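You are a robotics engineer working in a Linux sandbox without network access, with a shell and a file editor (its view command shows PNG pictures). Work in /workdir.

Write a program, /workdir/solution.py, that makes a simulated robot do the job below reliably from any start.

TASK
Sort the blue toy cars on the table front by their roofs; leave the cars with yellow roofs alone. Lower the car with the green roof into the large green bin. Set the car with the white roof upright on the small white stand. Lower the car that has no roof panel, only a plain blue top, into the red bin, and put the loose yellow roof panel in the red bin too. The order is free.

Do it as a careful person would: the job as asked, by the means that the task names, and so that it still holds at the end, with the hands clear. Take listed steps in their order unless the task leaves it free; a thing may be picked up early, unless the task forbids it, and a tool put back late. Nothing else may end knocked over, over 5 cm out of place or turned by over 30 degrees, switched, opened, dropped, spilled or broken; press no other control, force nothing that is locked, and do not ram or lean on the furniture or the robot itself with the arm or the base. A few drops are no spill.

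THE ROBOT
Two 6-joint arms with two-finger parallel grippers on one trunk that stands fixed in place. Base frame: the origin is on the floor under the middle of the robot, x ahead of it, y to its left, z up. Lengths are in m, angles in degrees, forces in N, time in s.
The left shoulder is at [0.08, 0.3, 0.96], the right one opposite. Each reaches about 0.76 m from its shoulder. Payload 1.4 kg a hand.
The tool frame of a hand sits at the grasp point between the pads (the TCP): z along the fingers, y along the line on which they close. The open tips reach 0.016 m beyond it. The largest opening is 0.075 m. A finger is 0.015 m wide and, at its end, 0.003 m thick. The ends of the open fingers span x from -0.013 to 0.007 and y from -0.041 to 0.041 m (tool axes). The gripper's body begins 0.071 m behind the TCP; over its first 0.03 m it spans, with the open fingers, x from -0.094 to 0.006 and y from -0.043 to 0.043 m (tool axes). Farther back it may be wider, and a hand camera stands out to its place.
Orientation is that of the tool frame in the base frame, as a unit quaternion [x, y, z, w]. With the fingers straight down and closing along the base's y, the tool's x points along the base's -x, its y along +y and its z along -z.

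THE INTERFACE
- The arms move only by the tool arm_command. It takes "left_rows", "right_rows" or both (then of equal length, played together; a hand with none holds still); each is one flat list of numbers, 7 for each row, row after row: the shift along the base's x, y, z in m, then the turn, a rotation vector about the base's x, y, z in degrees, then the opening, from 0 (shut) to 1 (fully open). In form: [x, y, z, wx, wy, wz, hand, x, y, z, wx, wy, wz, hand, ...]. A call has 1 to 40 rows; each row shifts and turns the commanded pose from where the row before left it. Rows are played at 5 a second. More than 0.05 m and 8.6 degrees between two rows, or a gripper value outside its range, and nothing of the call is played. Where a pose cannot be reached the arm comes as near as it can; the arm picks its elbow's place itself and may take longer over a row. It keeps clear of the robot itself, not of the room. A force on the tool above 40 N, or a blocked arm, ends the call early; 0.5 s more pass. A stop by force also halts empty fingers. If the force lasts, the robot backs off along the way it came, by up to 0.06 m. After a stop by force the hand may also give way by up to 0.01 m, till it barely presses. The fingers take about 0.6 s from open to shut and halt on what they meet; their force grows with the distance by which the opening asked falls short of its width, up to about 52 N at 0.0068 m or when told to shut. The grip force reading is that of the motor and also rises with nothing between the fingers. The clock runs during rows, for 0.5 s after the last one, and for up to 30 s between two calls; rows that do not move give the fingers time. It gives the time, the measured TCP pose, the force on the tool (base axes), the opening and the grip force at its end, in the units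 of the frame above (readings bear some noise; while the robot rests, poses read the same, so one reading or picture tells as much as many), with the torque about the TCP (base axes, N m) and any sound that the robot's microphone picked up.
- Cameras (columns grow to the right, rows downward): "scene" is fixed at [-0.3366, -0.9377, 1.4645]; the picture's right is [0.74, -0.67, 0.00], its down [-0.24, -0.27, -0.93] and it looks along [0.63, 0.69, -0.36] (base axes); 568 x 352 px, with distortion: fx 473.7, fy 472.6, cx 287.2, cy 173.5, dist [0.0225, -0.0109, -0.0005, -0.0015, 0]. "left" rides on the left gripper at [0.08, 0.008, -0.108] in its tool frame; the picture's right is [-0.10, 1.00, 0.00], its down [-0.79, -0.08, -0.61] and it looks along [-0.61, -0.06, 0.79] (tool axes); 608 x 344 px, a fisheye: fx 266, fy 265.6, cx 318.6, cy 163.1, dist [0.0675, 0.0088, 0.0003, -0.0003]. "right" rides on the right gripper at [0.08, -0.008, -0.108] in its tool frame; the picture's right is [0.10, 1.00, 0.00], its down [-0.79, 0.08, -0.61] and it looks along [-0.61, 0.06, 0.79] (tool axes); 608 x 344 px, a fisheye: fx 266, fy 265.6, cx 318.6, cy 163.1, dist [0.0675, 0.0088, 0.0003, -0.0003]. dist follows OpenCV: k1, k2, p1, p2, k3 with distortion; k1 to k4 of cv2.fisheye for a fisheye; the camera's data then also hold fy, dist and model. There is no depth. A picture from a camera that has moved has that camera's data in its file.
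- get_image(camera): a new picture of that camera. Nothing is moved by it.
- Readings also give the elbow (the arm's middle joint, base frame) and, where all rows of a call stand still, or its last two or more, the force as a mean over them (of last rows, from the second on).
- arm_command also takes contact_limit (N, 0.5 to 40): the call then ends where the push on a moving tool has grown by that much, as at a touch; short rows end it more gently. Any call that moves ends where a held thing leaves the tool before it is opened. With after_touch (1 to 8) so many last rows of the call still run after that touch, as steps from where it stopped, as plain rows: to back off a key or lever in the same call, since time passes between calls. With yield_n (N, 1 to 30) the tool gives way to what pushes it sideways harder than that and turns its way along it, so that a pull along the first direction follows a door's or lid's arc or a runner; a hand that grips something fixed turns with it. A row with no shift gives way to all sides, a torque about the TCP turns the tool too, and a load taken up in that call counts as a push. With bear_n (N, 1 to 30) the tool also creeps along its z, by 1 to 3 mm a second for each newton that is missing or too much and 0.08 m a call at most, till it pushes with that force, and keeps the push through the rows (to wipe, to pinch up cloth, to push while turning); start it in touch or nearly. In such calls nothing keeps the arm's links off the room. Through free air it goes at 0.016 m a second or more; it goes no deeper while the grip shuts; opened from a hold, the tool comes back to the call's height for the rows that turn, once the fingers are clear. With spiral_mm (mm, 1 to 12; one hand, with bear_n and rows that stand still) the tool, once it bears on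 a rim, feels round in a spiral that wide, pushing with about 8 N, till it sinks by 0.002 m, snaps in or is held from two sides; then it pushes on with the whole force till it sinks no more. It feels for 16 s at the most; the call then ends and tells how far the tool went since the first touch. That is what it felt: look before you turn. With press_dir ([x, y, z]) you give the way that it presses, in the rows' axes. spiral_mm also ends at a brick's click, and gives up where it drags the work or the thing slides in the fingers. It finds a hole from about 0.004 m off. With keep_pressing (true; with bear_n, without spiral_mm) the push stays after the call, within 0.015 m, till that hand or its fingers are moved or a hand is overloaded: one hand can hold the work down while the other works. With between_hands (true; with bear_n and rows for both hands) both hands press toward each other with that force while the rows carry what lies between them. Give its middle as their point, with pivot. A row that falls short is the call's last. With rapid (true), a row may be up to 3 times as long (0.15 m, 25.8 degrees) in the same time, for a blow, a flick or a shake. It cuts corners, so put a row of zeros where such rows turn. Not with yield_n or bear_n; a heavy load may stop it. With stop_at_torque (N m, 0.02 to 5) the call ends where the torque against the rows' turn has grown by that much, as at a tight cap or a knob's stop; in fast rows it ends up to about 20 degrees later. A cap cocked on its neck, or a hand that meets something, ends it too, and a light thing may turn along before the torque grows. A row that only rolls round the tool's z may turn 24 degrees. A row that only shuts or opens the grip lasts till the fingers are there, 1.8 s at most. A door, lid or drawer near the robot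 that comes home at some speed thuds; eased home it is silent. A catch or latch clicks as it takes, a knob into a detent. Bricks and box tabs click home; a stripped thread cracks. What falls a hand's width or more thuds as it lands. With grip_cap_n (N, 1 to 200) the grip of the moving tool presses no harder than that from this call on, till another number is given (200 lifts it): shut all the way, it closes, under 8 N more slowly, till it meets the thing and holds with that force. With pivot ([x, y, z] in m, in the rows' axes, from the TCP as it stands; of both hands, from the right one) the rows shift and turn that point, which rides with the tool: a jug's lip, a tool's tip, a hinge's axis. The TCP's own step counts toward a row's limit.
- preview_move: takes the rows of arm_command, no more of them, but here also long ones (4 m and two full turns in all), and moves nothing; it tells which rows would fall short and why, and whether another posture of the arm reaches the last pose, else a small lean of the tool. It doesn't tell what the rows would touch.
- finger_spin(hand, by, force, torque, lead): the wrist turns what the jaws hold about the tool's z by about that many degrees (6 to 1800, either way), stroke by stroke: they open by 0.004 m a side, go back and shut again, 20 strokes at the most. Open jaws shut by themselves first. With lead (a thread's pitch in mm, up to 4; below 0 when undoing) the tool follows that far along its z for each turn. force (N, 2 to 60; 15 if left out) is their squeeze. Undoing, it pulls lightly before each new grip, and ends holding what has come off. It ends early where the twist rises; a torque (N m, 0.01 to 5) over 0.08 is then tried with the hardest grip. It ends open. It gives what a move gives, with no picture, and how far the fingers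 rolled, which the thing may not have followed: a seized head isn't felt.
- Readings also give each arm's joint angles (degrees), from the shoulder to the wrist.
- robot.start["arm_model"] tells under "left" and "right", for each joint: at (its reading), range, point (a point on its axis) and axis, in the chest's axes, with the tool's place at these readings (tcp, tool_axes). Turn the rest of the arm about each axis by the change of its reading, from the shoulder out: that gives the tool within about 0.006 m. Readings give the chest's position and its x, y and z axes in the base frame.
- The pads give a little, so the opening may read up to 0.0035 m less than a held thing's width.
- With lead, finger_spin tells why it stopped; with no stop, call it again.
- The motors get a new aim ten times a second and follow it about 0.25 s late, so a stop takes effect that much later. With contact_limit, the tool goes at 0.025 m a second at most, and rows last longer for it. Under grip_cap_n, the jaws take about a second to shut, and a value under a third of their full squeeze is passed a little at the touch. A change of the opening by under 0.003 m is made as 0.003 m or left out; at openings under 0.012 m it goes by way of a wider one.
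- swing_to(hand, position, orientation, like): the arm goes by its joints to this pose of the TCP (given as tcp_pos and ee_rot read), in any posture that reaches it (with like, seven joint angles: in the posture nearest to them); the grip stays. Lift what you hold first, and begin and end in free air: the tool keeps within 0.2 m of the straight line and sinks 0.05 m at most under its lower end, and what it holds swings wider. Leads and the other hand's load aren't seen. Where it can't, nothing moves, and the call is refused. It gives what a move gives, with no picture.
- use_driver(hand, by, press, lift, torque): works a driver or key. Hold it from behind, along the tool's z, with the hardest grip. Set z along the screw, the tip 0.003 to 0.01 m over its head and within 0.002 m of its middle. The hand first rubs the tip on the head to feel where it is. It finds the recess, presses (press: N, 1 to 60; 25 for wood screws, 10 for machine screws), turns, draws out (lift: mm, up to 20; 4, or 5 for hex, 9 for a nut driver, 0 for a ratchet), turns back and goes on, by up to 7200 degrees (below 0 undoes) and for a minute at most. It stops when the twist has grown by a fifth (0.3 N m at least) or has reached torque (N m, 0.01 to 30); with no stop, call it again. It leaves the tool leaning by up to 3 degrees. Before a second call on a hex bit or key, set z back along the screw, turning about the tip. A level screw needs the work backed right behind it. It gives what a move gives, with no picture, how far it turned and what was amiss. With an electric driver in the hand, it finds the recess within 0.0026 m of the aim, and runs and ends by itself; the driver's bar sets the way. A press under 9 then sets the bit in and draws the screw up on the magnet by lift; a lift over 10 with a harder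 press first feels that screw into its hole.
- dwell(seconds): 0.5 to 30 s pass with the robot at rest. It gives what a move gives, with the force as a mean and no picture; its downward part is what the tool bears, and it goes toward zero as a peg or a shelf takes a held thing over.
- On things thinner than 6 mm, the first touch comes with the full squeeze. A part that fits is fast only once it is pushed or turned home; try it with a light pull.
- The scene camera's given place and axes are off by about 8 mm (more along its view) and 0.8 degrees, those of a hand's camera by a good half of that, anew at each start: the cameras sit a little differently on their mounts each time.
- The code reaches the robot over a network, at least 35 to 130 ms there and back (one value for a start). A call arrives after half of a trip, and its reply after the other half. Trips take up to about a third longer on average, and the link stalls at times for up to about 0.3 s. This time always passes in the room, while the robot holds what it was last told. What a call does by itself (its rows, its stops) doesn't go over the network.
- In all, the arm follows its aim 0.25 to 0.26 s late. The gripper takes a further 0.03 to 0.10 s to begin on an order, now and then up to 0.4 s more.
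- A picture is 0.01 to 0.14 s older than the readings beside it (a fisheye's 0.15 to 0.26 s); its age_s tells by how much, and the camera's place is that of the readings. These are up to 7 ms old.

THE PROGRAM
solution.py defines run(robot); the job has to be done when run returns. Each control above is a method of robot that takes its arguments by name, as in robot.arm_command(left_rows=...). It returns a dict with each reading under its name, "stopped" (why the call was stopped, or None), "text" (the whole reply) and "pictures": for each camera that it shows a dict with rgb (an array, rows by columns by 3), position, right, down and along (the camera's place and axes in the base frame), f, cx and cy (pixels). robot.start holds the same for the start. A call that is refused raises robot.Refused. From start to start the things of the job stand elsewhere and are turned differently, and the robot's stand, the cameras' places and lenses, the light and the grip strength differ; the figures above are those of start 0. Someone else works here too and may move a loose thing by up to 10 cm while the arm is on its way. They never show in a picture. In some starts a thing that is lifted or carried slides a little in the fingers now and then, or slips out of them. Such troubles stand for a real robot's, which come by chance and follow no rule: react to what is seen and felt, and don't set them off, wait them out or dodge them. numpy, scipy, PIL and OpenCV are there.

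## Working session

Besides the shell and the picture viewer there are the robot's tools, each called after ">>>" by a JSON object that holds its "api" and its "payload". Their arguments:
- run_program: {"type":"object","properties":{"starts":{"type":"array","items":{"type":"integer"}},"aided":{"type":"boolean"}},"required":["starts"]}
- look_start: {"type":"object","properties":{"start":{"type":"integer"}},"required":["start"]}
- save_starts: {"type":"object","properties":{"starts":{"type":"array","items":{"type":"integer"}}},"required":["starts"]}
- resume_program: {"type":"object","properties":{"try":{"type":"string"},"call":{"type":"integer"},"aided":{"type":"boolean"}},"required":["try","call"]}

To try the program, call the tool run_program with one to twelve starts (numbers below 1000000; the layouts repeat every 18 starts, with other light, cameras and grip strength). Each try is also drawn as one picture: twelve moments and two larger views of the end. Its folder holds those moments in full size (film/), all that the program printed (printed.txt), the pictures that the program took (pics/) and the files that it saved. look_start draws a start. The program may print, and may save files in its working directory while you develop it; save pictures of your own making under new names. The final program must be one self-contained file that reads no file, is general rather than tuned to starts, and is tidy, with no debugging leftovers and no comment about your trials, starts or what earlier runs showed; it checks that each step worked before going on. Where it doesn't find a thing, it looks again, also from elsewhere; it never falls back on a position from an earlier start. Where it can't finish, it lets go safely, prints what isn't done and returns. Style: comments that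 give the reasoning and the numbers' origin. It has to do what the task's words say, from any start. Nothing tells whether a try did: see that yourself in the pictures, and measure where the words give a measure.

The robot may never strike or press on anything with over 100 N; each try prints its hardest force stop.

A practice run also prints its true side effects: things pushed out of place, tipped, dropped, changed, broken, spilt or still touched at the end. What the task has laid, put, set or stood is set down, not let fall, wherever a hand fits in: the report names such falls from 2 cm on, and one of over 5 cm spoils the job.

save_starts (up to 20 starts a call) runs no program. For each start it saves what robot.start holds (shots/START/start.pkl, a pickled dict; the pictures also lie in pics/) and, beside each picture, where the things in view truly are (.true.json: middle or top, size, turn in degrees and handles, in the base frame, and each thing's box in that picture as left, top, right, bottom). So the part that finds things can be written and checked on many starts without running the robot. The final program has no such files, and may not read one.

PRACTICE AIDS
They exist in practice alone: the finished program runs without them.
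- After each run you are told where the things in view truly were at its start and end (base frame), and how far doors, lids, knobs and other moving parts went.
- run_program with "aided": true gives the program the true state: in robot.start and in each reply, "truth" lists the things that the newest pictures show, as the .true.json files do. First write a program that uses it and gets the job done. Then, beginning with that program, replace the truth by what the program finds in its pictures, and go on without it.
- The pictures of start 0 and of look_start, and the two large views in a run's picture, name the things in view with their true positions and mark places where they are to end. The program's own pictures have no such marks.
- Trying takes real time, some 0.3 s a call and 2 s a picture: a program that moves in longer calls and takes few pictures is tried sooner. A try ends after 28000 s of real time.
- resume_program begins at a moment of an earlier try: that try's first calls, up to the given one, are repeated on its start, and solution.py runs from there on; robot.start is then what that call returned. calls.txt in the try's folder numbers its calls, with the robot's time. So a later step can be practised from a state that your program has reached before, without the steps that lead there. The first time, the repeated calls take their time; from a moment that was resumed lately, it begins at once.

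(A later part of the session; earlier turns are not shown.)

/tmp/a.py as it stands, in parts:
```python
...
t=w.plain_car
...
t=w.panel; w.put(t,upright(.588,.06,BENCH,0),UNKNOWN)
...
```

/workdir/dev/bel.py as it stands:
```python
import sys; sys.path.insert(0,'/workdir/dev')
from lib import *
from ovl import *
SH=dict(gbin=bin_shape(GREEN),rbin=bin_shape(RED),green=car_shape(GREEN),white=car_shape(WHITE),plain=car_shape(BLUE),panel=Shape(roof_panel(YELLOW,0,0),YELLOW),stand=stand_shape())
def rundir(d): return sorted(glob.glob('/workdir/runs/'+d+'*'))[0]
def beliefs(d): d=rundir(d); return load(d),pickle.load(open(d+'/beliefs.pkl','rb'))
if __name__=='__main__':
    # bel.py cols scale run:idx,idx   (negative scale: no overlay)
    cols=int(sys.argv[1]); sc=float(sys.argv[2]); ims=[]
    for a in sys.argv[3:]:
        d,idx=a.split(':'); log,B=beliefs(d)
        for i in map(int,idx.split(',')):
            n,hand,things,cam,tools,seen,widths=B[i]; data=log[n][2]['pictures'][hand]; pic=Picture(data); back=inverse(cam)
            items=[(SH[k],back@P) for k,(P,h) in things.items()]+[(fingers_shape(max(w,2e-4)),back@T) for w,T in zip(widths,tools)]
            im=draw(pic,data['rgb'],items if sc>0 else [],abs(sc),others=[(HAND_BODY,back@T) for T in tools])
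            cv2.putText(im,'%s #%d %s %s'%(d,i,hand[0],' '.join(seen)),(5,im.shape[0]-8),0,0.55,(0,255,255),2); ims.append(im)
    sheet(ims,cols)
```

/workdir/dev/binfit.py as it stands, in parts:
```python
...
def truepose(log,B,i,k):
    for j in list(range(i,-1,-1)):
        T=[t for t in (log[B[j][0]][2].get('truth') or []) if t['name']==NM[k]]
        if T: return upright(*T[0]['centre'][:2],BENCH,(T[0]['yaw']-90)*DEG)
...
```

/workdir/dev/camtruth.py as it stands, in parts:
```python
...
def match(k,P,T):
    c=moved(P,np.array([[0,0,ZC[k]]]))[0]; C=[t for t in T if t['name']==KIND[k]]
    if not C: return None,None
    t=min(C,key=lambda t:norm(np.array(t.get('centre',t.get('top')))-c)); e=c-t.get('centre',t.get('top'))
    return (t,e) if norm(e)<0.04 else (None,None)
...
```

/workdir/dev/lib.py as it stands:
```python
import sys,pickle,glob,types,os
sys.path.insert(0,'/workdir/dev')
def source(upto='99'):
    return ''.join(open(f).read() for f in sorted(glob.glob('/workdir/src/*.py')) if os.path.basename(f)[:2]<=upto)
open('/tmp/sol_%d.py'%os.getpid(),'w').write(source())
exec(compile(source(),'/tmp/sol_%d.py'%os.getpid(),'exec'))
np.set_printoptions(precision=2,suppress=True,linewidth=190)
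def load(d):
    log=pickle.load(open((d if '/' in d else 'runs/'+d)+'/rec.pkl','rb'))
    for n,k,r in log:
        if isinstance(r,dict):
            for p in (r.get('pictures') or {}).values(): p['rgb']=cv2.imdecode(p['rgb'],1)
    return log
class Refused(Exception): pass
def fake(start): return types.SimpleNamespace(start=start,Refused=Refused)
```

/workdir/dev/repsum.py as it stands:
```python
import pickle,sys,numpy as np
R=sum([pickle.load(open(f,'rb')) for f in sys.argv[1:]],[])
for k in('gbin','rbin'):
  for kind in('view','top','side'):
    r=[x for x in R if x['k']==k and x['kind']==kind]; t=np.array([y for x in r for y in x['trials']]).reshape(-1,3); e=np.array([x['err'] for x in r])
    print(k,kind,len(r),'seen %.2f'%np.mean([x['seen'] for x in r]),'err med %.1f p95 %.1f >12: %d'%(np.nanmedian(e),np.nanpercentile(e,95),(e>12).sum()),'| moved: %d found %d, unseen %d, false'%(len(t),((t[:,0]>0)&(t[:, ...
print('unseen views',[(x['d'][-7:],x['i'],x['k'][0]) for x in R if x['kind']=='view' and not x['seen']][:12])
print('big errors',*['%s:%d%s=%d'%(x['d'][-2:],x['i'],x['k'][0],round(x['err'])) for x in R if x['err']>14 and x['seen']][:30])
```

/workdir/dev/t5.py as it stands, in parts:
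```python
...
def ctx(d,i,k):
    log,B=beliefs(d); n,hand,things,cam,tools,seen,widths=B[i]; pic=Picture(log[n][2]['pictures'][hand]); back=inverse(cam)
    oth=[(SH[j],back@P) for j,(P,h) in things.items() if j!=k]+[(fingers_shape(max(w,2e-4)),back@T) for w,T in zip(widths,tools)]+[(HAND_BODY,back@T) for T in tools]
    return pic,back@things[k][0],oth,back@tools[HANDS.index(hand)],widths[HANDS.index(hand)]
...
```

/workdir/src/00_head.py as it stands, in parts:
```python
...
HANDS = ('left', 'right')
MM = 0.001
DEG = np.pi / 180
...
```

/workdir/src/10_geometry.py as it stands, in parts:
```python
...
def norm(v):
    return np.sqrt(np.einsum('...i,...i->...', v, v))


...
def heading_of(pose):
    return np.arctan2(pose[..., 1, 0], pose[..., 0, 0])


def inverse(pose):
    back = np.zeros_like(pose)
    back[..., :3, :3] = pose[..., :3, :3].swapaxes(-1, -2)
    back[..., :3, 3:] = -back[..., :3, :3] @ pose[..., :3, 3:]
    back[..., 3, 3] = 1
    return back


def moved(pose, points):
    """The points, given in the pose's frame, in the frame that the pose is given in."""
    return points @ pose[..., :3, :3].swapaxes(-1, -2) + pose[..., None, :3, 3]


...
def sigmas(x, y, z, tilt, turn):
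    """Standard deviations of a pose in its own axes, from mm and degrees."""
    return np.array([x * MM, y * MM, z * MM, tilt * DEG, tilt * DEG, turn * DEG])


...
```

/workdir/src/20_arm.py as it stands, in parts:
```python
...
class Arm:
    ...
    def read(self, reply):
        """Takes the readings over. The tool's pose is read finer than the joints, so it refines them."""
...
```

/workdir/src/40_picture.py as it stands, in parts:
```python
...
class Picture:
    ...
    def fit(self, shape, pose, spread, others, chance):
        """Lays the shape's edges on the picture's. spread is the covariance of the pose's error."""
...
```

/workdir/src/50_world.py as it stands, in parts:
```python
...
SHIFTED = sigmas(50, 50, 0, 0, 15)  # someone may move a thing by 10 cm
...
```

```bash
cd /workdir; ls runs/031_start80 runs/031_start80/pics | head -60; cat runs/031_start80/printed.txt | head; sed -n 1,120p runs/031_start80/trace.txt | cut -c1-200
```

```text
runs/031_start80:
beliefs.pkl
calls.txt
film
film.png
pics
printed.txt
rec.pkl
solution.py
trace.txt

runs/031_start80/pics:
000_left.json
000_left.png
000_right.json
000_right.png
000_scene.json
000_scene.png
005_left.json
005_left.png
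007_left.json
007_left.png
010_left.json
010_left.png
012_left.json
012_left.png
016_right.json
016_right.png
018_right.json
018_right.png
021_right.json
021_right.png
023_right.json
023_right.png
027_right.json
027_right.png
029_right.json
029_right.png
033_right.json
033_right.png
036_right.json
036_right.png
041_right.json
041_right.png
044_right.json
044_right.png
046_left.json
046_left.png
057_right.json
057_right.png
063_right.json
063_right.png
067_right.json
067_right.png
070_right.json
070_right.png
073_right.json
073_right.png
077_left.json
077_left.png
Done: the car with the green roof has been set down in its place, the green bin
Done: the loose yellow roof panel has been set down in its place, the red bin
Done: the car with no roof panel has been set down in its place, the red bin
Done: the car with the white roof has been set down in its place, the white stand
  look#0 call 4 l tcp [0.267 0.376 1.122] w 75.1 rbin plain
  look#1 call 6 l tcp [0.307 0.234 1.139] w 75.1 rbin plain green
  look#2 call 8 l tcp [0.314 0.04  1.117] w 75.1 plain green gbin panel stand
  look#3 call 10 l tcp [0.484 0.076 1.068] w 75.1 gbin stand green
  look#4 call 13 r tcp [ 0.267 -0.375  1.122] w 75.1 gbin green plain panel white
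  look#5 call 15 r tcp [ 0.313 -0.235  1.14 ] w 75.1 gbin green white stand plain panel
  look#6 call 17 r tcp [ 0.315 -0.044  1.117] w 75.1 rbin green plain stand panel
  look#7 call 19 r tcp [ 0.485 -0.073  1.067] w 75.1 rbin stand plain
  look#8 call 22 r tcp [ 0.39  -0.301  1.049] w 75.1 gbin white green plain panel
  look#9 call 24 r tcp [ 0.413 -0.15   1.006] w 75.1 green stand plain panel
clear 19 9 plan green right cost 11 width 57 lean 26  -> 
TAKE green
  look#10 call 27 r tcp [ 0.488 -0.144  0.965] w 75.1 gbin green stand plain panel
  look#11 call 30 r tcp [ 0.487 -0.147  0.927] w 75.1 gbin green stand plain panel
  look#12 call 34 r tcp [ 0.488 -0.145  0.937] w 55.7 gbin green stand plain panel
SET_DOWN green
  look#13 call 36 r tcp [ 0.516 -0.3    1.066] w 55.7 green stand plain
  look#14 call 38 l tcp [ 0.354 -0.215  1.065] w 75.1 gbin green
  look#15 call 47 r tcp [ 0.518 -0.298  0.956] w 55.7 green
  look#16 call 52 r tcp [ 0.519 -0.296  0.945] w 55.7 gbin green
  look#17 call 55 r tcp [ 0.52  -0.296  0.921] w 55.7 green
  look#18 call 58 r tcp [ 0.517 -0.298  0.956] w 67.6 gbin green
  look#19 call 60 r tcp [ 0.411 -0.313  1.049] w 67.6 gbin green white plain panel
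  look#20 call 63 l tcp [0.41  0.282 1.052] w 75.1 rbin
  look#21 call 65 l tcp [0.423 0.166 1.006] w 75.1 rbin plain gbin stand panel
  look#22 call 67 l tcp [0.425 0.057 1.005] w 75.1 rbin plain gbin stand white panel
clear 15 15 plan panel left cost 2 width 45 lean 16  -> 
TAKE panel
  look#23 call 70 l tcp [0.488 0.015 0.916] w 75.1 stand gbin panel
  look#24 call 72 l tcp [0.486 0.015 0.875] w 75.1 plain stand panel
  look#25 call 78 l tcp [0.48  0.012 0.892] w 43.5 stand gbin panel
SET_DOWN panel
  look#26 call 80 l tcp [0.466 0.347 1.013] w 43.5 rbin panel
  look#27 call 82 l tcp [0.464 0.355 0.894] w 43.5 rbin panel
  look#28 call 85 l tcp [0.467 0.357 0.876] w 43.5 panel
  look#29 call 88 l tcp [0.461 0.358 0.916] w 55.4 rbin panel
  look#30 call 90 l tcp [0.409 0.287 1.049] w 55.4 rbin panel
  look#31 call 92 l tcp [0.409 0.285 1.049] w 55.4 rbin panel
  look#32 call 94 l tcp [0.418 0.167 1.006] w 55.4 rbin plain gbin stand panel
clear 30 12 plan plain left cost 15 width 52 lean 29  -> 
TAKE plain
  look#33 call 97 l tcp [0.487 0.137 0.964] w 75.1 rbin plain gbin stand
  look#34 call 99 l tcp [0.487 0.137 0.927] w 75.1 rbin plain gbin stand
  look#35 call 104 l tcp [0.487 0.136 0.939] w 50.8 rbin plain gbin stand
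SET_DOWN plain
  look#36 call 106 l tcp [0.463 0.324 1.074] w 50.8 plain rbin
  look#37 call 108 l tcp [0.47  0.324 0.95 ] w 50.8 rbin plain stand
  look#38 call 111 l tcp [0.47  0.322 0.929] w 50.8 rbin plain
  look#39 call 114 l tcp [0.47  0.323 0.968] w 62.6 rbin plain stand
  look#40 call 116 l tcp [0.412 0.286 1.052] w 62.6 rbin plain
  look#41 call 119 r tcp [ 0.602 -0.061  1.001] w 67.6 stand
  look#42 call 121 r tcp [ 0.413 -0.477  1.005] w 67.6 gbin white green
clear 21 32 plan white right cost 6 width 57 lean 64  -> 
  look#43 call 124 l tcp [0.599 0.134 1.019] w 62.6 plain stand
TAKE white
  look#44 call 127 r tcp [ 0.473 -0.469  0.962] w 74.8 gbin white
  look#45 call 132 r tcp [ 0.474 -0.472  0.92 ] w 74.8 white gbin
  look#46 call 137 r tcp [ 0.48  -0.471  0.938] w 55.4 white gbin
SET_DOWN white
  look#47 call 139 r tcp [ 0.687 -0.004  0.993] w 55.4 white rbin
  look#48 call 140 l tcp [0.6   0.134 1.019] w 62.6 white
  look#49 call 143 r tcp [ 0.687 -0.006  0.955] w 55.4 white rbin
  look#50 call 144 l tcp [0.6   0.134 1.019] w 62.6 white
  look#51 call 147 r tcp [ 0.688 -0.004  0.943] w 55.4 white rbin
  look#52 call 150 r tcp [ 0.687 -0.004  0.997] w 75.1 white rbin
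  look#53 call 153 r tcp [ 0.606 -0.051  1.002] w 75.1 white
```

```bash
cd /workdir; export OMP_NUM_THREADS=1; cat dev/jumps.py; python dev/jumps.py 031 | cut -c1-200; cat dev/trace.py; cat dev/rec.py
```

```text
import sys; sys.path.insert(0,'/workdir/dev')
from bel import *
NM={'gbin':'good parts bin','rbin':'reject bin','stand':'car stand','panel':'car roof'}
# believed jumps of resting things, and belief errors against the truth
for d in sorted(sum([glob.glob('/workdir/runs/'+a+'*') for a in sys.argv[1:]],[])):
    d=d.split('/')[-1]
    try: log,B=beliefs(d)
    except Exception: continue
    out=[]; last={}
    for i,(n,hand,things,cam,tools,seen,widths) in enumerate(B):
        for k,(P,h) in things.items():
            c=moved(P,SH[k].middle[None])[0]
            T=[np.array(t.get('centre',t.get('top'))) for t in (log[n][2].get('truth') or []) if t['name']==NM.get(k,'toy car')]
            e=min((norm((t-c)[:2]) for t in T),default=np.nan)/MM
            if k in last and not h and not last[k][1] and norm((c-last[k][0])[:2])>0.018: out.append('#%d %s jumps %.0f (err %.0f)'%(i,k,norm((c-last[k][0])[:2])/MM,e))
            elif k in seen and e>18 and k in('gbin','rbin','stand'): out.append('#%d %s err %.0f'%(i,k,e))
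            last[k]=c,h
    if out: print(d,*out[:8],sep=' | ')
031_start77 | #8 gbin jumps 32 (err 26) | #9 gbin jumps 29 (err 4)
031_start79 | #0 rbin err 20
031_start80 | #1 plain jumps 22 (err 11) | #10 gbin err 48 | #11 gbin err 48 | #12 gbin err 47 | #14 gbin err 47 | #16 gbin err 34 | #18 gbin jumps 27 (err 8)
031_start87 | #1 green jumps 19 (err 1)
031_start88 | #11 gbin err 58 | #12 gbin err 58 | #15 gbin err 58 | #16 gbin err 58 | #17 gbin err 58 | #18 gbin jumps 60 (err 2)

# ---- development only: a trace of the main steps
def _short(w): return {w.green_bin:'gbin',w.red_bin:'rbin',w.green_car:'green',w.white_car:'white',w.plain_car:'plain',w.panel:'panel',w.stand:'stand'}
_LOG=[]
def _log(*a):
    _LOG.append(' '.join(str(x) for x in a)); open('trace.txt','w').write('\n'.join(_LOG)+'\n')
_look=World.look
def look(w,arm,at=None):
    seen=_look(w,arm,at); S=_short(w); n=len(w.robot.log)-1
    w.robot.beliefs.append((n,arm.hand,{S[t]:(w.pose(t),t.holder and t.holder.hand) for t in w.known()},w.camera(arm),[w.tool(a) for a in w.arms],[S[t] for t in seen],[a.width for a in w.arms]))
    _log('  look#%d call %d'%(len(w.robot.beliefs)-1,n),arm.hand[0],'tcp',np.round(w.tool(arm)[:3,3],3),'w %.1f'%(arm.width/MM),*[S[t] for t in seen]); return seen
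World.look=look
_best=best_plan
def best_plan(w,thing,a,b):
    p=_best(w,thing,a,b)
    if p.arm:
        R=Room(w,p.arm,but=thing,alone=True); c=[R.hand_clearance(q,min(OPEN,p.grip.width+s.opening)).min()/MM for q,s in zip(p.postures,(a,b))]
        L=inverse(p.grip.frame)@p.grasp; _log('clear %.0f %.0f'%tuple(c),'plan',_short(w)[thing],p.arm.hand,'cost %.0f width %.0f lean %.0f'%(p.cost,p.grip.width/MM,np.arctan2(L[0,2],-L[2,2])/DEG),'bench'*a.on_bench,'->','bench'*b.on_bench)
    else: _log('plan',_short(w)[thing],None)
    return p
World.look=look
_ti=Trouble.__init__
def _tinit(s,*a): _ti(s,*a); _log('TROUBLE',*a)
Trouble.__init__=_tinit
for _n in('take','set_down'):
    def _wrap(f,n):
        def g(s,thing,*a,**k): _log(n.upper(),_short(s.world)[thing]); return f(s,thing,*a,**k)
        return g
    setattr(Job,_n,_wrap(getattr(Job,_n),_n))


# ---- development only: records every call and reply
import pickle as _pickle, traceback as _tb, time as _time
np.set_printoptions(precision=3, suppress=True, linewidth=170)
class _Rec:
    def __init__(s, robot):
        s.beliefs = []; s._r = robot; s.Refused = robot.Refused; s.start = robot.start; s.log = [('start', {}, s._pack(robot.start))]
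    def _pack(s, r):
        r = dict(r)
        if r.get('pictures'):
            r['pictures'] = {c: {**p, 'rgb': cv2.imencode('.png', p['rgb'])[1]} for c, p in r['pictures'].items()}
        return r
    def __getattr__(s, name):
        f = getattr(s._r, name)
        def call(**k):
            try: r = f(**k)
            except s.Refused as e:
                s.log.append((name, k, ('refused', str(e)))); raise
            s.log.append((name, k, s._pack(r))); return r
        return call
_run = run
def run(robot):
    rec = _Rec(robot)
    try: _run(rec)
    except Exception: _tb.print_exc()
    _pickle.dump(rec.log, open('rec.pkl', 'wb')); _pickle.dump(rec.beliefs, open('beliefs.pkl', 'wb'))
```

```bash
cd /workdir; export OMP_NUM_THREADS=1; cat dev/bel.py | head -60; python dev/bel.py 2 1 031_start80:8,10,13,14,15,16
```

```text
import sys; sys.path.insert(0,'/workdir/dev')
from lib import *
from ovl import *
SH=dict(gbin=bin_shape(GREEN),rbin=bin_shape(RED),green=car_shape(GREEN),white=car_shape(WHITE),plain=car_shape(BLUE),panel=Shape(roof_panel(YELLOW,0,0),YELLOW),stand=stand_shape())
def rundir(d): return sorted(glob.glob('/workdir/runs/'+d+'*'))[0]
def beliefs(d): d=rundir(d); return load(d),pickle.load(open(d+'/beliefs.pkl','rb'))
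if __name__=='__main__':
    # bel.py cols scale run:idx,idx   (negative scale: no overlay)
    cols=int(sys.argv[1]); sc=float(sys.argv[2]); ims=[]
    for a in sys.argv[3:]:
        d,idx=a.split(':'); log,B=beliefs(d)
        for i in map(int,idx.split(',')):
            n,hand,things,cam,tools,seen,widths=B[i]; data=log[n][2]['pictures'][hand]; pic=Picture(data); back=inverse(cam)
            items=[(SH[k],back@P) for k,(P,h) in things.items()]+[(fingers_shape(max(w,2e-4)),back@T) for w,T in zip(widths,tools)]
            im=draw(pic,data['rgb'],items if sc>0 else [],abs(sc),others=[(HAND_BODY,back@T) for T in tools])
            cv2.putText(im,'%s #%d %s %s'%(d,i,hand[0],' '.join(seen)),(5,im.shape[0]-8),0,0.55,(0,255,255),2); ims.append(im)
    sheet(ims,cols)
```

View /workdir/v/a.png

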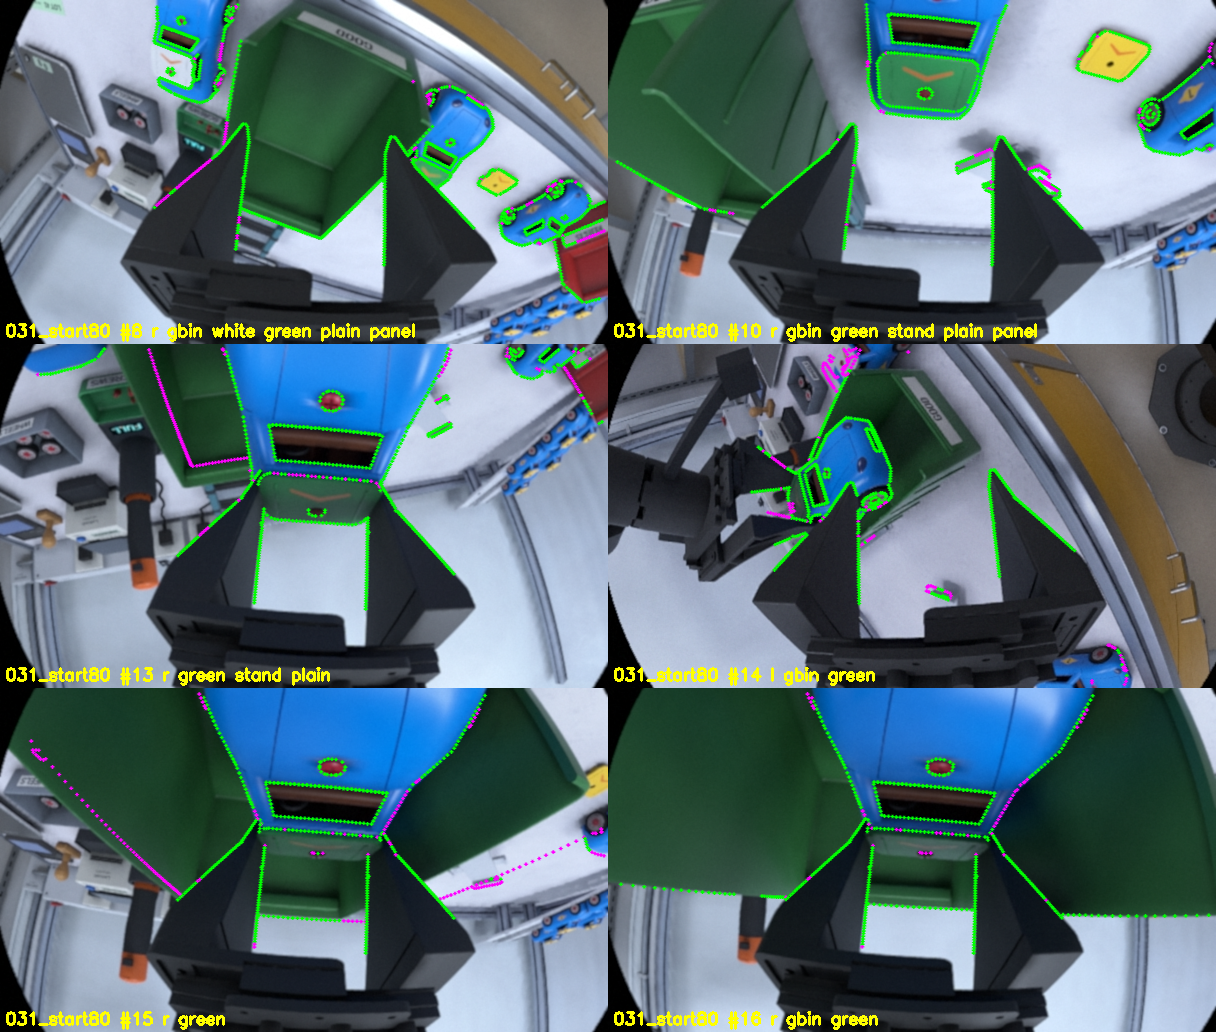

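```bash
cd /workdir; export OMP_NUM_THREADS=1; python dev/bel.py 1 2 031_start80:14; cp v/a.png v/b.png; cat dev/ovl.py; cat dev/binfit.py; cat dev/repview.py; python - <<'E'
import sys; sys.path.insert(0,'dev')
from bel import *
log,B=beliefs('031_start80')
for i in range(8,20):
    n,hand,things,cam,tools,seen,widths=B[i]
    P=things['gbin'][0]
    T=[(t.get('centre',t.get('top')),t.get('turn',t.get('yaw'))) for t in log[n][2].get('truth') or [] if t['name']=='good parts bin']
    print(i,hand,np.round(P[:3,3],3),round(heading_of(P)/DEG,1),T)
E
```

```text
from lib import *
COL=np.array([(255,255,255),(255,128,0),(0,255,0),(0,0,255),(0,255,255),(255,255,255),(0,0,0)])
def draw(pic,raw,items,scale=3,crop=None,others=[]):
    im=cv2.resize(raw[...,::-1],None,fx=scale,fy=scale,interpolation=cv2.INTER_CUBIC); allp=[]
    for i,(sh,pose) in enumerate(items):
        pts,al,pa=pic.outline(sh,pose,[o for j,o in enumerate(items) if j!=i]+others,2.5)[:3]
        if not len(pts): continue
        px,ac=pic.edge_pixels(pose,pts,al); allp.append(px)
        sg,ex=pic.edge_signs(px,ac,pa,4); ok=((sg>0.2)&(np.abs(ex)<2.0)).any(1)
        for p,o,q in zip(px,ok,pa): cv2.circle(im,tuple(np.round(((p+0.5)*scale-0.5)*4).astype(int)),5,((0,255,0) if q.any() else (255,255,0)) if o else (255,0,255),-1,cv2.LINE_AA,2)
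    if crop is not None and allp:
        p=allp[0]; c=((p.min(0)+p.max(0))/2*scale).astype(int); im=np.pad(im,((crop[1],crop[1]),(crop[0],crop[0]),(0,0)))
        im=im[c[1]+crop[1]//2:c[1]+crop[1]//2+crop[1],c[0]+crop[0]//2:c[0]+crop[0]//2+crop[0]]
    return im
def sheet(ims,cols,out='v/a.png'):
    ims=list(ims)
    while len(ims)%cols: ims.append(ims[0]*0)
    cv2.imwrite(out,np.vstack([np.hstack(ims[i:i+cols]) for i in range(0,len(ims),cols)]))
import sys; sys.path.insert(0,'/workdir/dev')
from t5 import *
NM={'gbin':'good parts bin','rbin':'reject bin'}
def truepose(log,B,i,k):
    for j in list(range(i,-1,-1)):
        T=[t for t in (log[B[j][0]][2].get('truth') or []) if t['name']==NM[k]]
        if T: return upright(*T[0]['centre'][:2],BENCH,(T[0]['yaw']-90)*DEG)
if __name__=='__main__':
  ims=[]
  for a in sys.argv[1:]:
    d,k,idx=a.split(':'); log,B=beliefs(d)
    for i in map(int,idx.split(',')):
        pic,P,oth,T,w=ctx(d,i,k); P=inverse(B[i][3])@truepose(log,B,i,k)
        f=pic.fit(SH[k],P,np.diag(sigmas(5,5,3,0.7,2)**2),oth,rng)
        print(d,i,'agree %.2f pts %d'%(f.agreement,f.points),(step_of(inverse(P)@f.pose)/sigmas(1,1,1,1,1)).round(1),pic.paint_shares(SH[k],f.pose,oth))
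        ims.append(draw(pic,log[B[i][0]][2]['pictures'][B[i][1]]['rgb'],[(SH[k],f.pose)],1.3,others=oth))
  sheet(ims,2)
import sys; sys.path.insert(0,'/workdir/dev')
from replay import *
ims=[]
for a in sys.argv[1:]:
    d,k,idx=a.split(':'); I=list(map(int,idx.split(',')))
    for i,w,arm,seen,log,B in replay(d):
        t=getattr(w,NAMES[k])
        if min(I)-3<=i: print(d,i,arm.hand[0],seen,'err %.0f'%err(w,log,B,i,k),'sd',(np.sqrt(np.diag(w.doubt(w.seen_by(arm,t)))[:2])/MM).round(1))
        if i in I: ims.append(draw(arm.picture,log[B[i][0]][2]['pictures'][arm.hand]['rgb'],[(t.shape,w.seen_by(arm,t)(w.state))],0.85,others=w.in_view(arm,t)))
        if i==max(I): break
sheet(ims,3,'v/%s.png'%os.environ.get('O','a'))
8 right [ 0.51 -0.3   0.85] -179.0 [([0.506, -0.296, 0.912], -89.0)]
9 right [ 0.51 -0.3   0.85] -179.0 [([0.55, -0.316, 0.912], -89.0)]
10 right [ 0.51 -0.3   0.85] -178.9 [([0.55, -0.316, 0.912], -89.0)]
11 right [ 0.51 -0.3   0.85] -178.9 [([0.55, -0.316, 0.912], -89.0)]
12 right [ 0.51 -0.3   0.85] -178.9 [([0.55, -0.316, 0.912], -89.0)]
13 right [ 0.51 -0.3   0.85] -178.9 [([0.55, -0.316, 0.912], -89.0)]
14 left [ 0.51 -0.3   0.85] -178.8 [([0.55, -0.316, 0.912], -89.0)]
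15 right [ 0.51 -0.3   0.85] -178.8 [([0.544, -0.316, 0.912], -89.0)]
16 right [ 0.51 -0.3   0.85] -178.8 [([0.536, -0.315, 0.912], -88.0)]
17 right [ 0.51 -0.3   0.85] -178.8 [([0.535, -0.313, 0.912], -88.0)]
18 right [ 0.53 -0.32  0.85] -178.8 [([0.534, -0.312, 0.912], -88.0)]
19 right [ 0.54 -0.32  0.85] -177.9 [([0.534, -0.312, 0.912], -88.0)]
```

View /workdir/v/b.png

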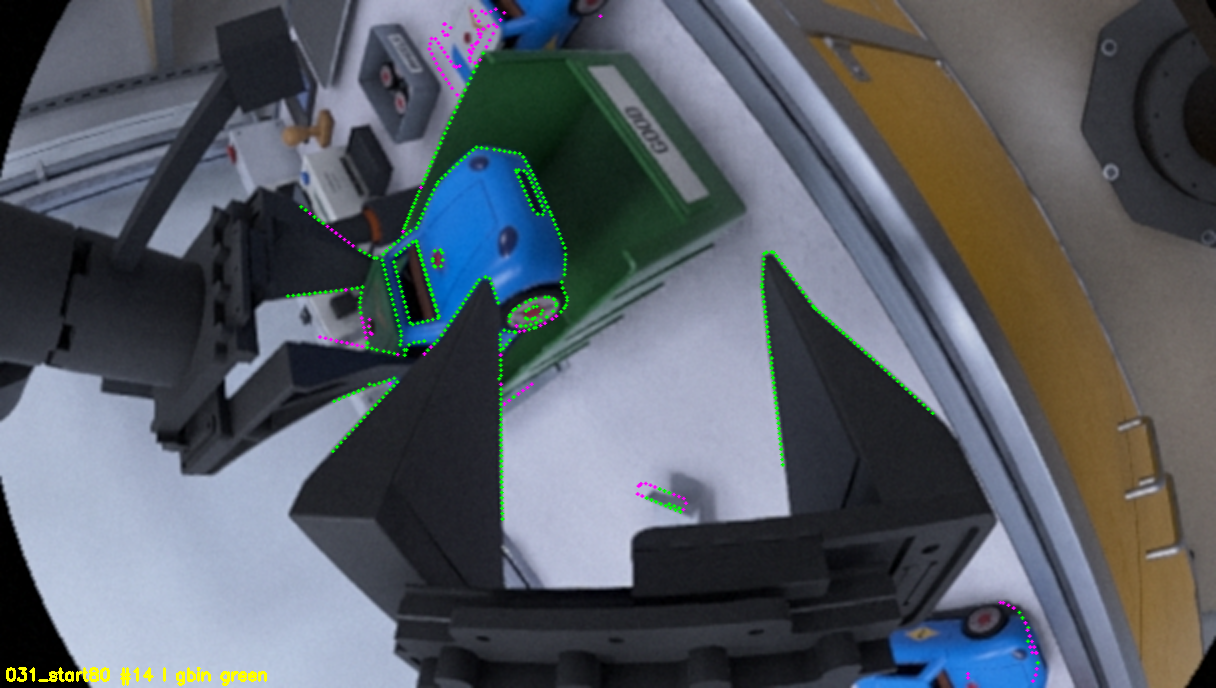

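```bash
cd /workdir; export OMP_NUM_THREADS=1; cat dev/replay.py; cat dev/rep.sh; cat > dev/shifts.py <<'E'
import sys; sys.path.insert(0,'/workdir/dev')
from bel import *
import re
for d in sorted(sum([glob.glob('/workdir/runs/'+a+'*') for a in sys.argv[1:]],[])):
    try: log=load(d); tr=open(d+'/trace.txt').read().split('\n')
    except Exception: continue
    ph={}; cur='survey'; 
    for l in tr:
        m=re.match(r'\s+look#(\d+) call (\d+)',l)
        if m: ph[int(m[2])]=(int(m[1]),cur)
        elif l.startswith(('TAKE','SET')): cur=l
    last={}; out=[]
    for n,(name,k,r) in enumerate(log):
        if not isinstance(r,dict) or (name!='get_image' and n): continue
        for t in r.get('truth') or []:
            if t['name'] in('good parts bin','reject bin'):
                c=np.array(t['centre'])
                if t['name'] in last and norm(c-last[t['name']][0])>0.012: out.append('%s %s -> %s by %s'%(t['name'][:6],ph.get(last[t['name']][1]),ph.get(n),((c-last[t['name']][0])[:2]/MM).round()))
                last[t['name']]=c,n
    print(d.split('/')[-1],*out,sep=' | ') if out else None
E
python dev/shifts.py 02 03; ls -d runs/02* runs/03* | wc -l
```

```text
import sys,copy; sys.path.insert(0,'/workdir/dev')
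from binfit import *
NAMES=dict(gbin='green_bin',rbin='red_bin',green='green_car',white='white_car',plain='plain_car',panel='panel',stand='stand')
def replay(d):
    """Runs the present perception over a recorded try; yields after each look."""
    log,B=beliefs(d); rb=fake(log[0][2]); w=World(rb); prev={}
    for i,(n,hand,things,cam,tools,seen,widths) in enumerate(B):
        r=[x[2] for x in log[:n] if x[0]!='get_image'][-1]
        # holder changes happened at the posture of the grip
        for k in NAMES:
            t=getattr(w,NAMES[k]); now=things.get(k,(None,None))[1]; was=prev.get(k,(None,None))[1]
            if now!=was:
                h=now or was; a=w.arms[HANDS.index(h)]
                js=[j for j in range(B[i-1][0],n) if log[j][0]=='arm_command' and h+'_rows' in log[j][1] and (log[j][1][h+'_rows'][-1]==0)==bool(now)]
                if js: a.read(log[js[0]][2])
                if t.base is None: pass
                elif now: w.put(t,inverse(w.tool(a))@w.pose(t),SLID,a)
                elif k in things and log[js[0]-1][0]=='get_image': w.put(t,w.at_rest(t,w.pose(t)),t.seated+1.5*NUDGED)
                else: t.base=t.holder=None
        for a in w.arms: a.read(r)
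        prev=things; arm=w.arms[HANDS.index(hand)]; rb.get_image=lambda camera: log[n][2]
        at=None
        for t in w.bins:
            if t.base is not None and i>=8:
                L=moved(inverse(w.pose(t)),w.tool(arm)[:3,3][None])[0]; M=w.seen_by(arm,t)(w.state)[:3,3]
                if not w.held_by(arm) and L[2]>.14 and unit(M)@unit(np.array([0,-.22,1]))>np.cos(16*DEG) and norm(M)<.52: at=t
        s=w.look(arm,at); yield i,w,arm,[k for k in NAMES if getattr(w,NAMES[k]) in s],log,B
def err(w,log,B,i,k):
    P=truepose(log,B,i,k); t=getattr(w,NAMES[k])
    return np.nan if P is None or t.base is None else norm((w.pose(t)-P)[:2,3])/MM
if __name__=='__main__':
  rows=[]
  for d in sys.argv[2:]:
    for i,w,arm,seen,log,B in replay(d):
        held=w.held_by(arm); cam=w.camera(arm); T=w.tool(arm)
        for k in('gbin','rbin'):
            t=getattr(w,NAMES[k])
            if t.base is None or i<8: continue
            L=moved(inverse(w.pose(t)),T[:3,3][None])[0]; M=w.seen_by(arm,t)(w.state)[:3,3]
            kind='top' if held and (np.abs(L[:2])<[.117,.075]).all() and L[2]>0.13 else 'inside' if (np.abs(L[:2])<[.117,.075]).all() and L[2]<0.13 else 'view' if not held and L[2]>.14 and unit(M)@unit(np.array([0,-.22,1]))>np.cos(14*DEG) and norm(M)<.5 else 'side' if norm(L[:2])<0.32 else 'far'
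            row=dict(d=d,i=i,k=k,kind=kind,seen=(t in arm.seen),err=err(w,log,B,i,k),trials=[])
            seen0=arm.seen
            if kind in('top','view') or kind=='side' and i%3==0:
                for _ in range(3 if kind!='side' else 1):
                    keep=t.base,w.state.copy(),w.spread.copy(),w.feet,w.bench,w.fence
                    a,r=rng.uniform(0,2*np.pi),rng.uniform(0.025,0.1); P0=w.pose(t)
                    t.base=t.base@upright(r*np.cos(a),r*np.sin(a),0,rng.normal(0,0.03))
                    ok=w.track(arm,t,kind=='view') or w.track(arm,t,kind=='view',far=True)
                    arm.seen=[t]*bool(ok); row['trials'].append(((t in arm.seen),norm((w.pose(t)-P0)[:2,3])/MM,r/MM))
                    t.base,w.state,w.spread,w.feet,w.bench,w.fence=keep
            rows.append(row); arm.seen=seen0
  pickle.dump(rows,open(sys.argv[1],'wb'))
export OMP_NUM_THREADS=1; cd /workdir
python dev/replay.py /tmp/a.pkl 026_start66 027_start73 027_start58 025_start3 022_start32 026_start56 020_start13 2>&1 | tail -5 &
python dev/replay.py /tmp/b.pkl 026_start55 027_start19 027_start67 020_start10 022_start35 026_start61 026_start60 2>&1 | tail -5; wait
python dev/repsum.py /tmp/a.pkl /tmp/b.pkl
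020_start10 | reject (17, 'SET_DOWN green') -> (18, 'SET_DOWN green') by [-40. -50.]
020_start13 | good p (7, 'survey') -> (8, 'survey') by [57. 11.]
022_start32 | good p (7, 'survey') -> (8, 'survey') by [ 48. -15.]
022_start35 | good p (7, 'survey') -> (8, 'survey') by [51. 10.]
025_start2 | reject (23, 'SET_DOWN green') -> (24, 'SET_DOWN green') by [66.  7.]
025_start3 | good p (7, 'survey') -> (8, 'survey') by [54.  9.] | reject (98, 'TAKE plain') -> (99, 'SET_DOWN plain') by [13.  0.]
026_start66 | good p (7, 'survey') -> (8, 'survey') by [-21. -22.]
027_start19 | good p (13, 'SET_DOWN green') -> (14, 'SET_DOWN green') by [-29.   0.]
027_start73 | good p (13, 'SET_DOWN green') -> (14, 'SET_DOWN green') by [-19.   2.] | good p (14, 'SET_DOWN green') -> (15, 'SET_DOWN green') by [-15.  -2.]
029_start13 | good p (8, 'survey') -> (9, 'survey') by [ 60. -13.]
029_start73 | reject (17, 'SET_DOWN green') -> (18, 'SET_DOWN green') by [-14. -56.]
029_start75 | good p (7, 'survey') -> (8, 'survey') by [ 53. -24.]
031_start77 | good p (7, 'survey') -> (8, 'survey') by [ 56. -21.]
031_start80 | good p (8, 'survey') -> (9, 'survey') by [ 44. -20.]
031_start88 | good p (8, 'survey') -> (9, 'survey') by [ 54. -23.]
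61
```

```bash
cd /workdir; export OMP_NUM_THREADS=1; cat dev/repsum.py; cat dev/lib.py | head -30; cat > dev/pin.py <<'E'
import sys; sys.path.insert(0,'/workdir/dev')
from t5 import *
from binfit import truepose
# for looks over a bin with a load, and helper looks: how well does the fit pin the bin, and would a shift be noticed?
import re
for d in sorted(sum([glob.glob('/workdir/runs/'+a+'*') for a in sys.argv[1:]],[])):
    d=d.split('/')[-1]
    try: log,B=beliefs(d)
    except Exception: continue
    out=[]
    for i,(n,hand,things,cam,tools,seen,widths) in enumerate(B):
        held=[(k,h) for k,(P,h) in things.items() if h]
        if not held: continue
        k,h=held[0]; b={'green':'gbin','plain':'rbin','panel':'rbin'}.get(k)
        if b not in things: continue
        L=moved(inverse(things[b][0]),tools[HANDS.index(h)][:3,3][None])[0]
        if not((np.abs(L[:2])<[.13,.075]).all() and L[2]>0.15): continue
        pic,P,oth,T,w=ctx(d,i,b); P0=inverse(cam)@truepose(log,B,i,b)
        if norm((P-P0)[:3,3])>0.02: P=P0
        S=np.diag(sigmas(4,4,2,0.5,2)**2)
        f=pic.fit(SH[b],P,S,oth,rng)
        if f is None: out.append('#%d %s %s none'%(i,k,'own' if h==hand else 'HELP')); continue
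        C=np.linalg.inv(f.rows.T@f.rows+np.linalg.inv(S+np.diag(SHIFTED**2)))
        out.append('#%d %s %s %.2f %d sd %.0f %.0f'%(i,k,'own' if h==hand else 'HELP',f.agreement,f.points,*np.sqrt(np.diag(C)[:2])/MM))
    print(d,*out,sep=' | ')
E
python dev/pin.py 029 031
```

```text
import pickle,sys,numpy as np
R=sum([pickle.load(open(f,'rb')) for f in sys.argv[1:]],[])
for k in('gbin','rbin'):
  for kind in('view','top','side'):
    r=[x for x in R if x['k']==k and x['kind']==kind]; t=np.array([y for x in r for y in x['trials']]).reshape(-1,3); e=np.array([x['err'] for x in r])
    print(k,kind,len(r),'seen %.2f'%np.mean([x['seen'] for x in r]),'err med %.1f p95 %.1f >12: %d'%(np.nanmedian(e),np.nanpercentile(e,95),(e>12).sum()),'| moved: %d found %d, unseen %d, false'%(len(t),((t[:,0]>0)&(t[:,1]<12)).sum(),(t[:,0]==0).sum()),np.sort(t[(t[:,0]>0)&(t[:,1]>=12),1]).round())
print('unseen views',[(x['d'][-7:],x['i'],x['k'][0]) for x in R if x['kind']=='view' and not x['seen']][:12])
print('big errors',*['%s:%d%s=%d'%(x['d'][-2:],x['i'],x['k'][0],round(x['err'])) for x in R if x['err']>14 and x['seen']][:30])
import sys,pickle,glob,types,os
sys.path.insert(0,'/workdir/dev')
def source(upto='99'):
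    return ''.join(open(f).read() for f in sorted(glob.glob('/workdir/src/*.py')) if os.path.basename(f)[:2]<=upto)
open('/tmp/sol_%d.py'%os.getpid(),'w').write(source())
exec(compile(source(),'/tmp/sol_%d.py'%os.getpid(),'exec'))
np.set_printoptions(precision=2,suppress=True,linewidth=190)
def load(d):
    log=pickle.load(open((d if '/' in d else 'runs/'+d)+'/rec.pkl','rb'))
    for n,k,r in log:
        if isinstance(r,dict):
            for p in (r.get('pictures') or {}).values(): p['rgb']=cv2.imdecode(p['rgb'],1)
    return log
class Refused(Exception): pass
def fake(start): return types.SimpleNamespace(start=start,Refused=Refused)
029_start13 | #13 green own 1.00 51 sd 5 1 | #14 green HELP 0.92 66 sd 1 1 | #15 green own 0.89 47 sd 4 1 | #26 panel own 0.98 140 sd 1 1 | #36 plain own 0.99 67 sd 3 1
029_start3 | #13 green own 1.00 54 sd 4 1 | #31 panel own 0.97 100 sd 2 1 | #42 plain own 1.00 64 sd 3 1
029_start66 | #13 green own 0.90 44 sd 4 1 | #30 panel own 1.00 120 sd 2 1 | #40 plain own 1.00 50 sd 6 1
029_start73 | #13 green own 1.00 65 sd 4 1 | #30 panel own 1.00 35 sd 2 2 | #31 panel HELP 0.98 102 sd 1 1 | #32 panel own 0.94 82 sd 0 1 | #33 panel own 0.98 56 sd 1 1 | #34 panel own 0.99 77 sd 0 1 | #35 panel own 0.93 63 sd 0 1 | #51 plain own 1.00 55 sd 4 1
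029_start74 | #17 green own 0.59 33 sd 3 1 | #18 green HELP 0.88 50 sd 50 1 | #35 panel own 0.96 97 sd 2 1 | #45 plain own 0.92 46 sd 3 1 | #46 plain own 0.98 61 sd 3 1
029_start75 | #14 green own 0.96 53 sd 4 1 | #32 panel own 1.00 109 sd 2 1 | #51 plain own 1.00 71 sd 2 1
031_start76 | #13 green own 0.94 46 sd 3 1 | #30 panel own 0.98 111 sd 1 1 | #40 plain own 0.82 45 sd 2 1
031_start77 | #15 green own 0.97 61 sd 5 1 | #37 panel own 1.00 114 sd 2 1 | #48 plain own 0.96 68 sd 2 1
031_start78 | #18 green own 0.82 33 sd 6 1 | #35 panel own 1.00 125 sd 2 1 | #45 plain own 1.00 61 sd 3 1 | #54 plain own 0.98 53 sd 4 1
031_start79 | #13 green own 0.92 49 sd 3 1 | #30 panel own 0.99 111 sd 2 1 | #40 plain own 1.00 49 sd 4 1
031_start80 | #13 green own 0.88 51 sd 5 1 | #14 green HELP 0.96 44 sd 1 2 | #26 panel own 0.94 105 sd 2 1 | #36 plain own 0.83 59 sd 2 1
031_start81 | #13 green own 0.84 59 sd 2 1 | #30 panel own 0.97 137 sd 1 1 | #44 plain own 0.97 31 sd 50 3
031_start82 | #18 green own 0.76 37 sd 3 1 | #35 panel own 0.97 114 sd 2 1 | #50 plain own 0.85 34 sd 6 1
031_start84 | #13 green own 1.00 54 sd 4 1 | #30 panel own 1.00 124 sd 2 1 | #40 plain own 1.00 51 sd 5 1
031_start85 | #13 green own 0.98 58 sd 3 1 | #24 panel own 0.97 147 sd 1 1 | #34 plain own 0.97 61 sd 2 1
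031_start86 | #13 green own 0.86 44 sd 4 1 | #31 panel own 0.85 95 sd 2 1 | #41 plain own 0.96 48 sd 3 1
031_start87 | #13 green own 1.00 62 sd 4 1 | #24 panel own 0.98 171 sd 1 0 | #34 plain own 1.00 71 sd 3 1
031_start88 | #13 green own 0.88 49 sd 4 1 | #14 green HELP 0.87 20 sd 50 2 | #24 green own 0.90 45 sd 4 1 | #35 panel own 1.00 90 sd 50 1 | #45 plain own 1.00 61 sd 3 1
```

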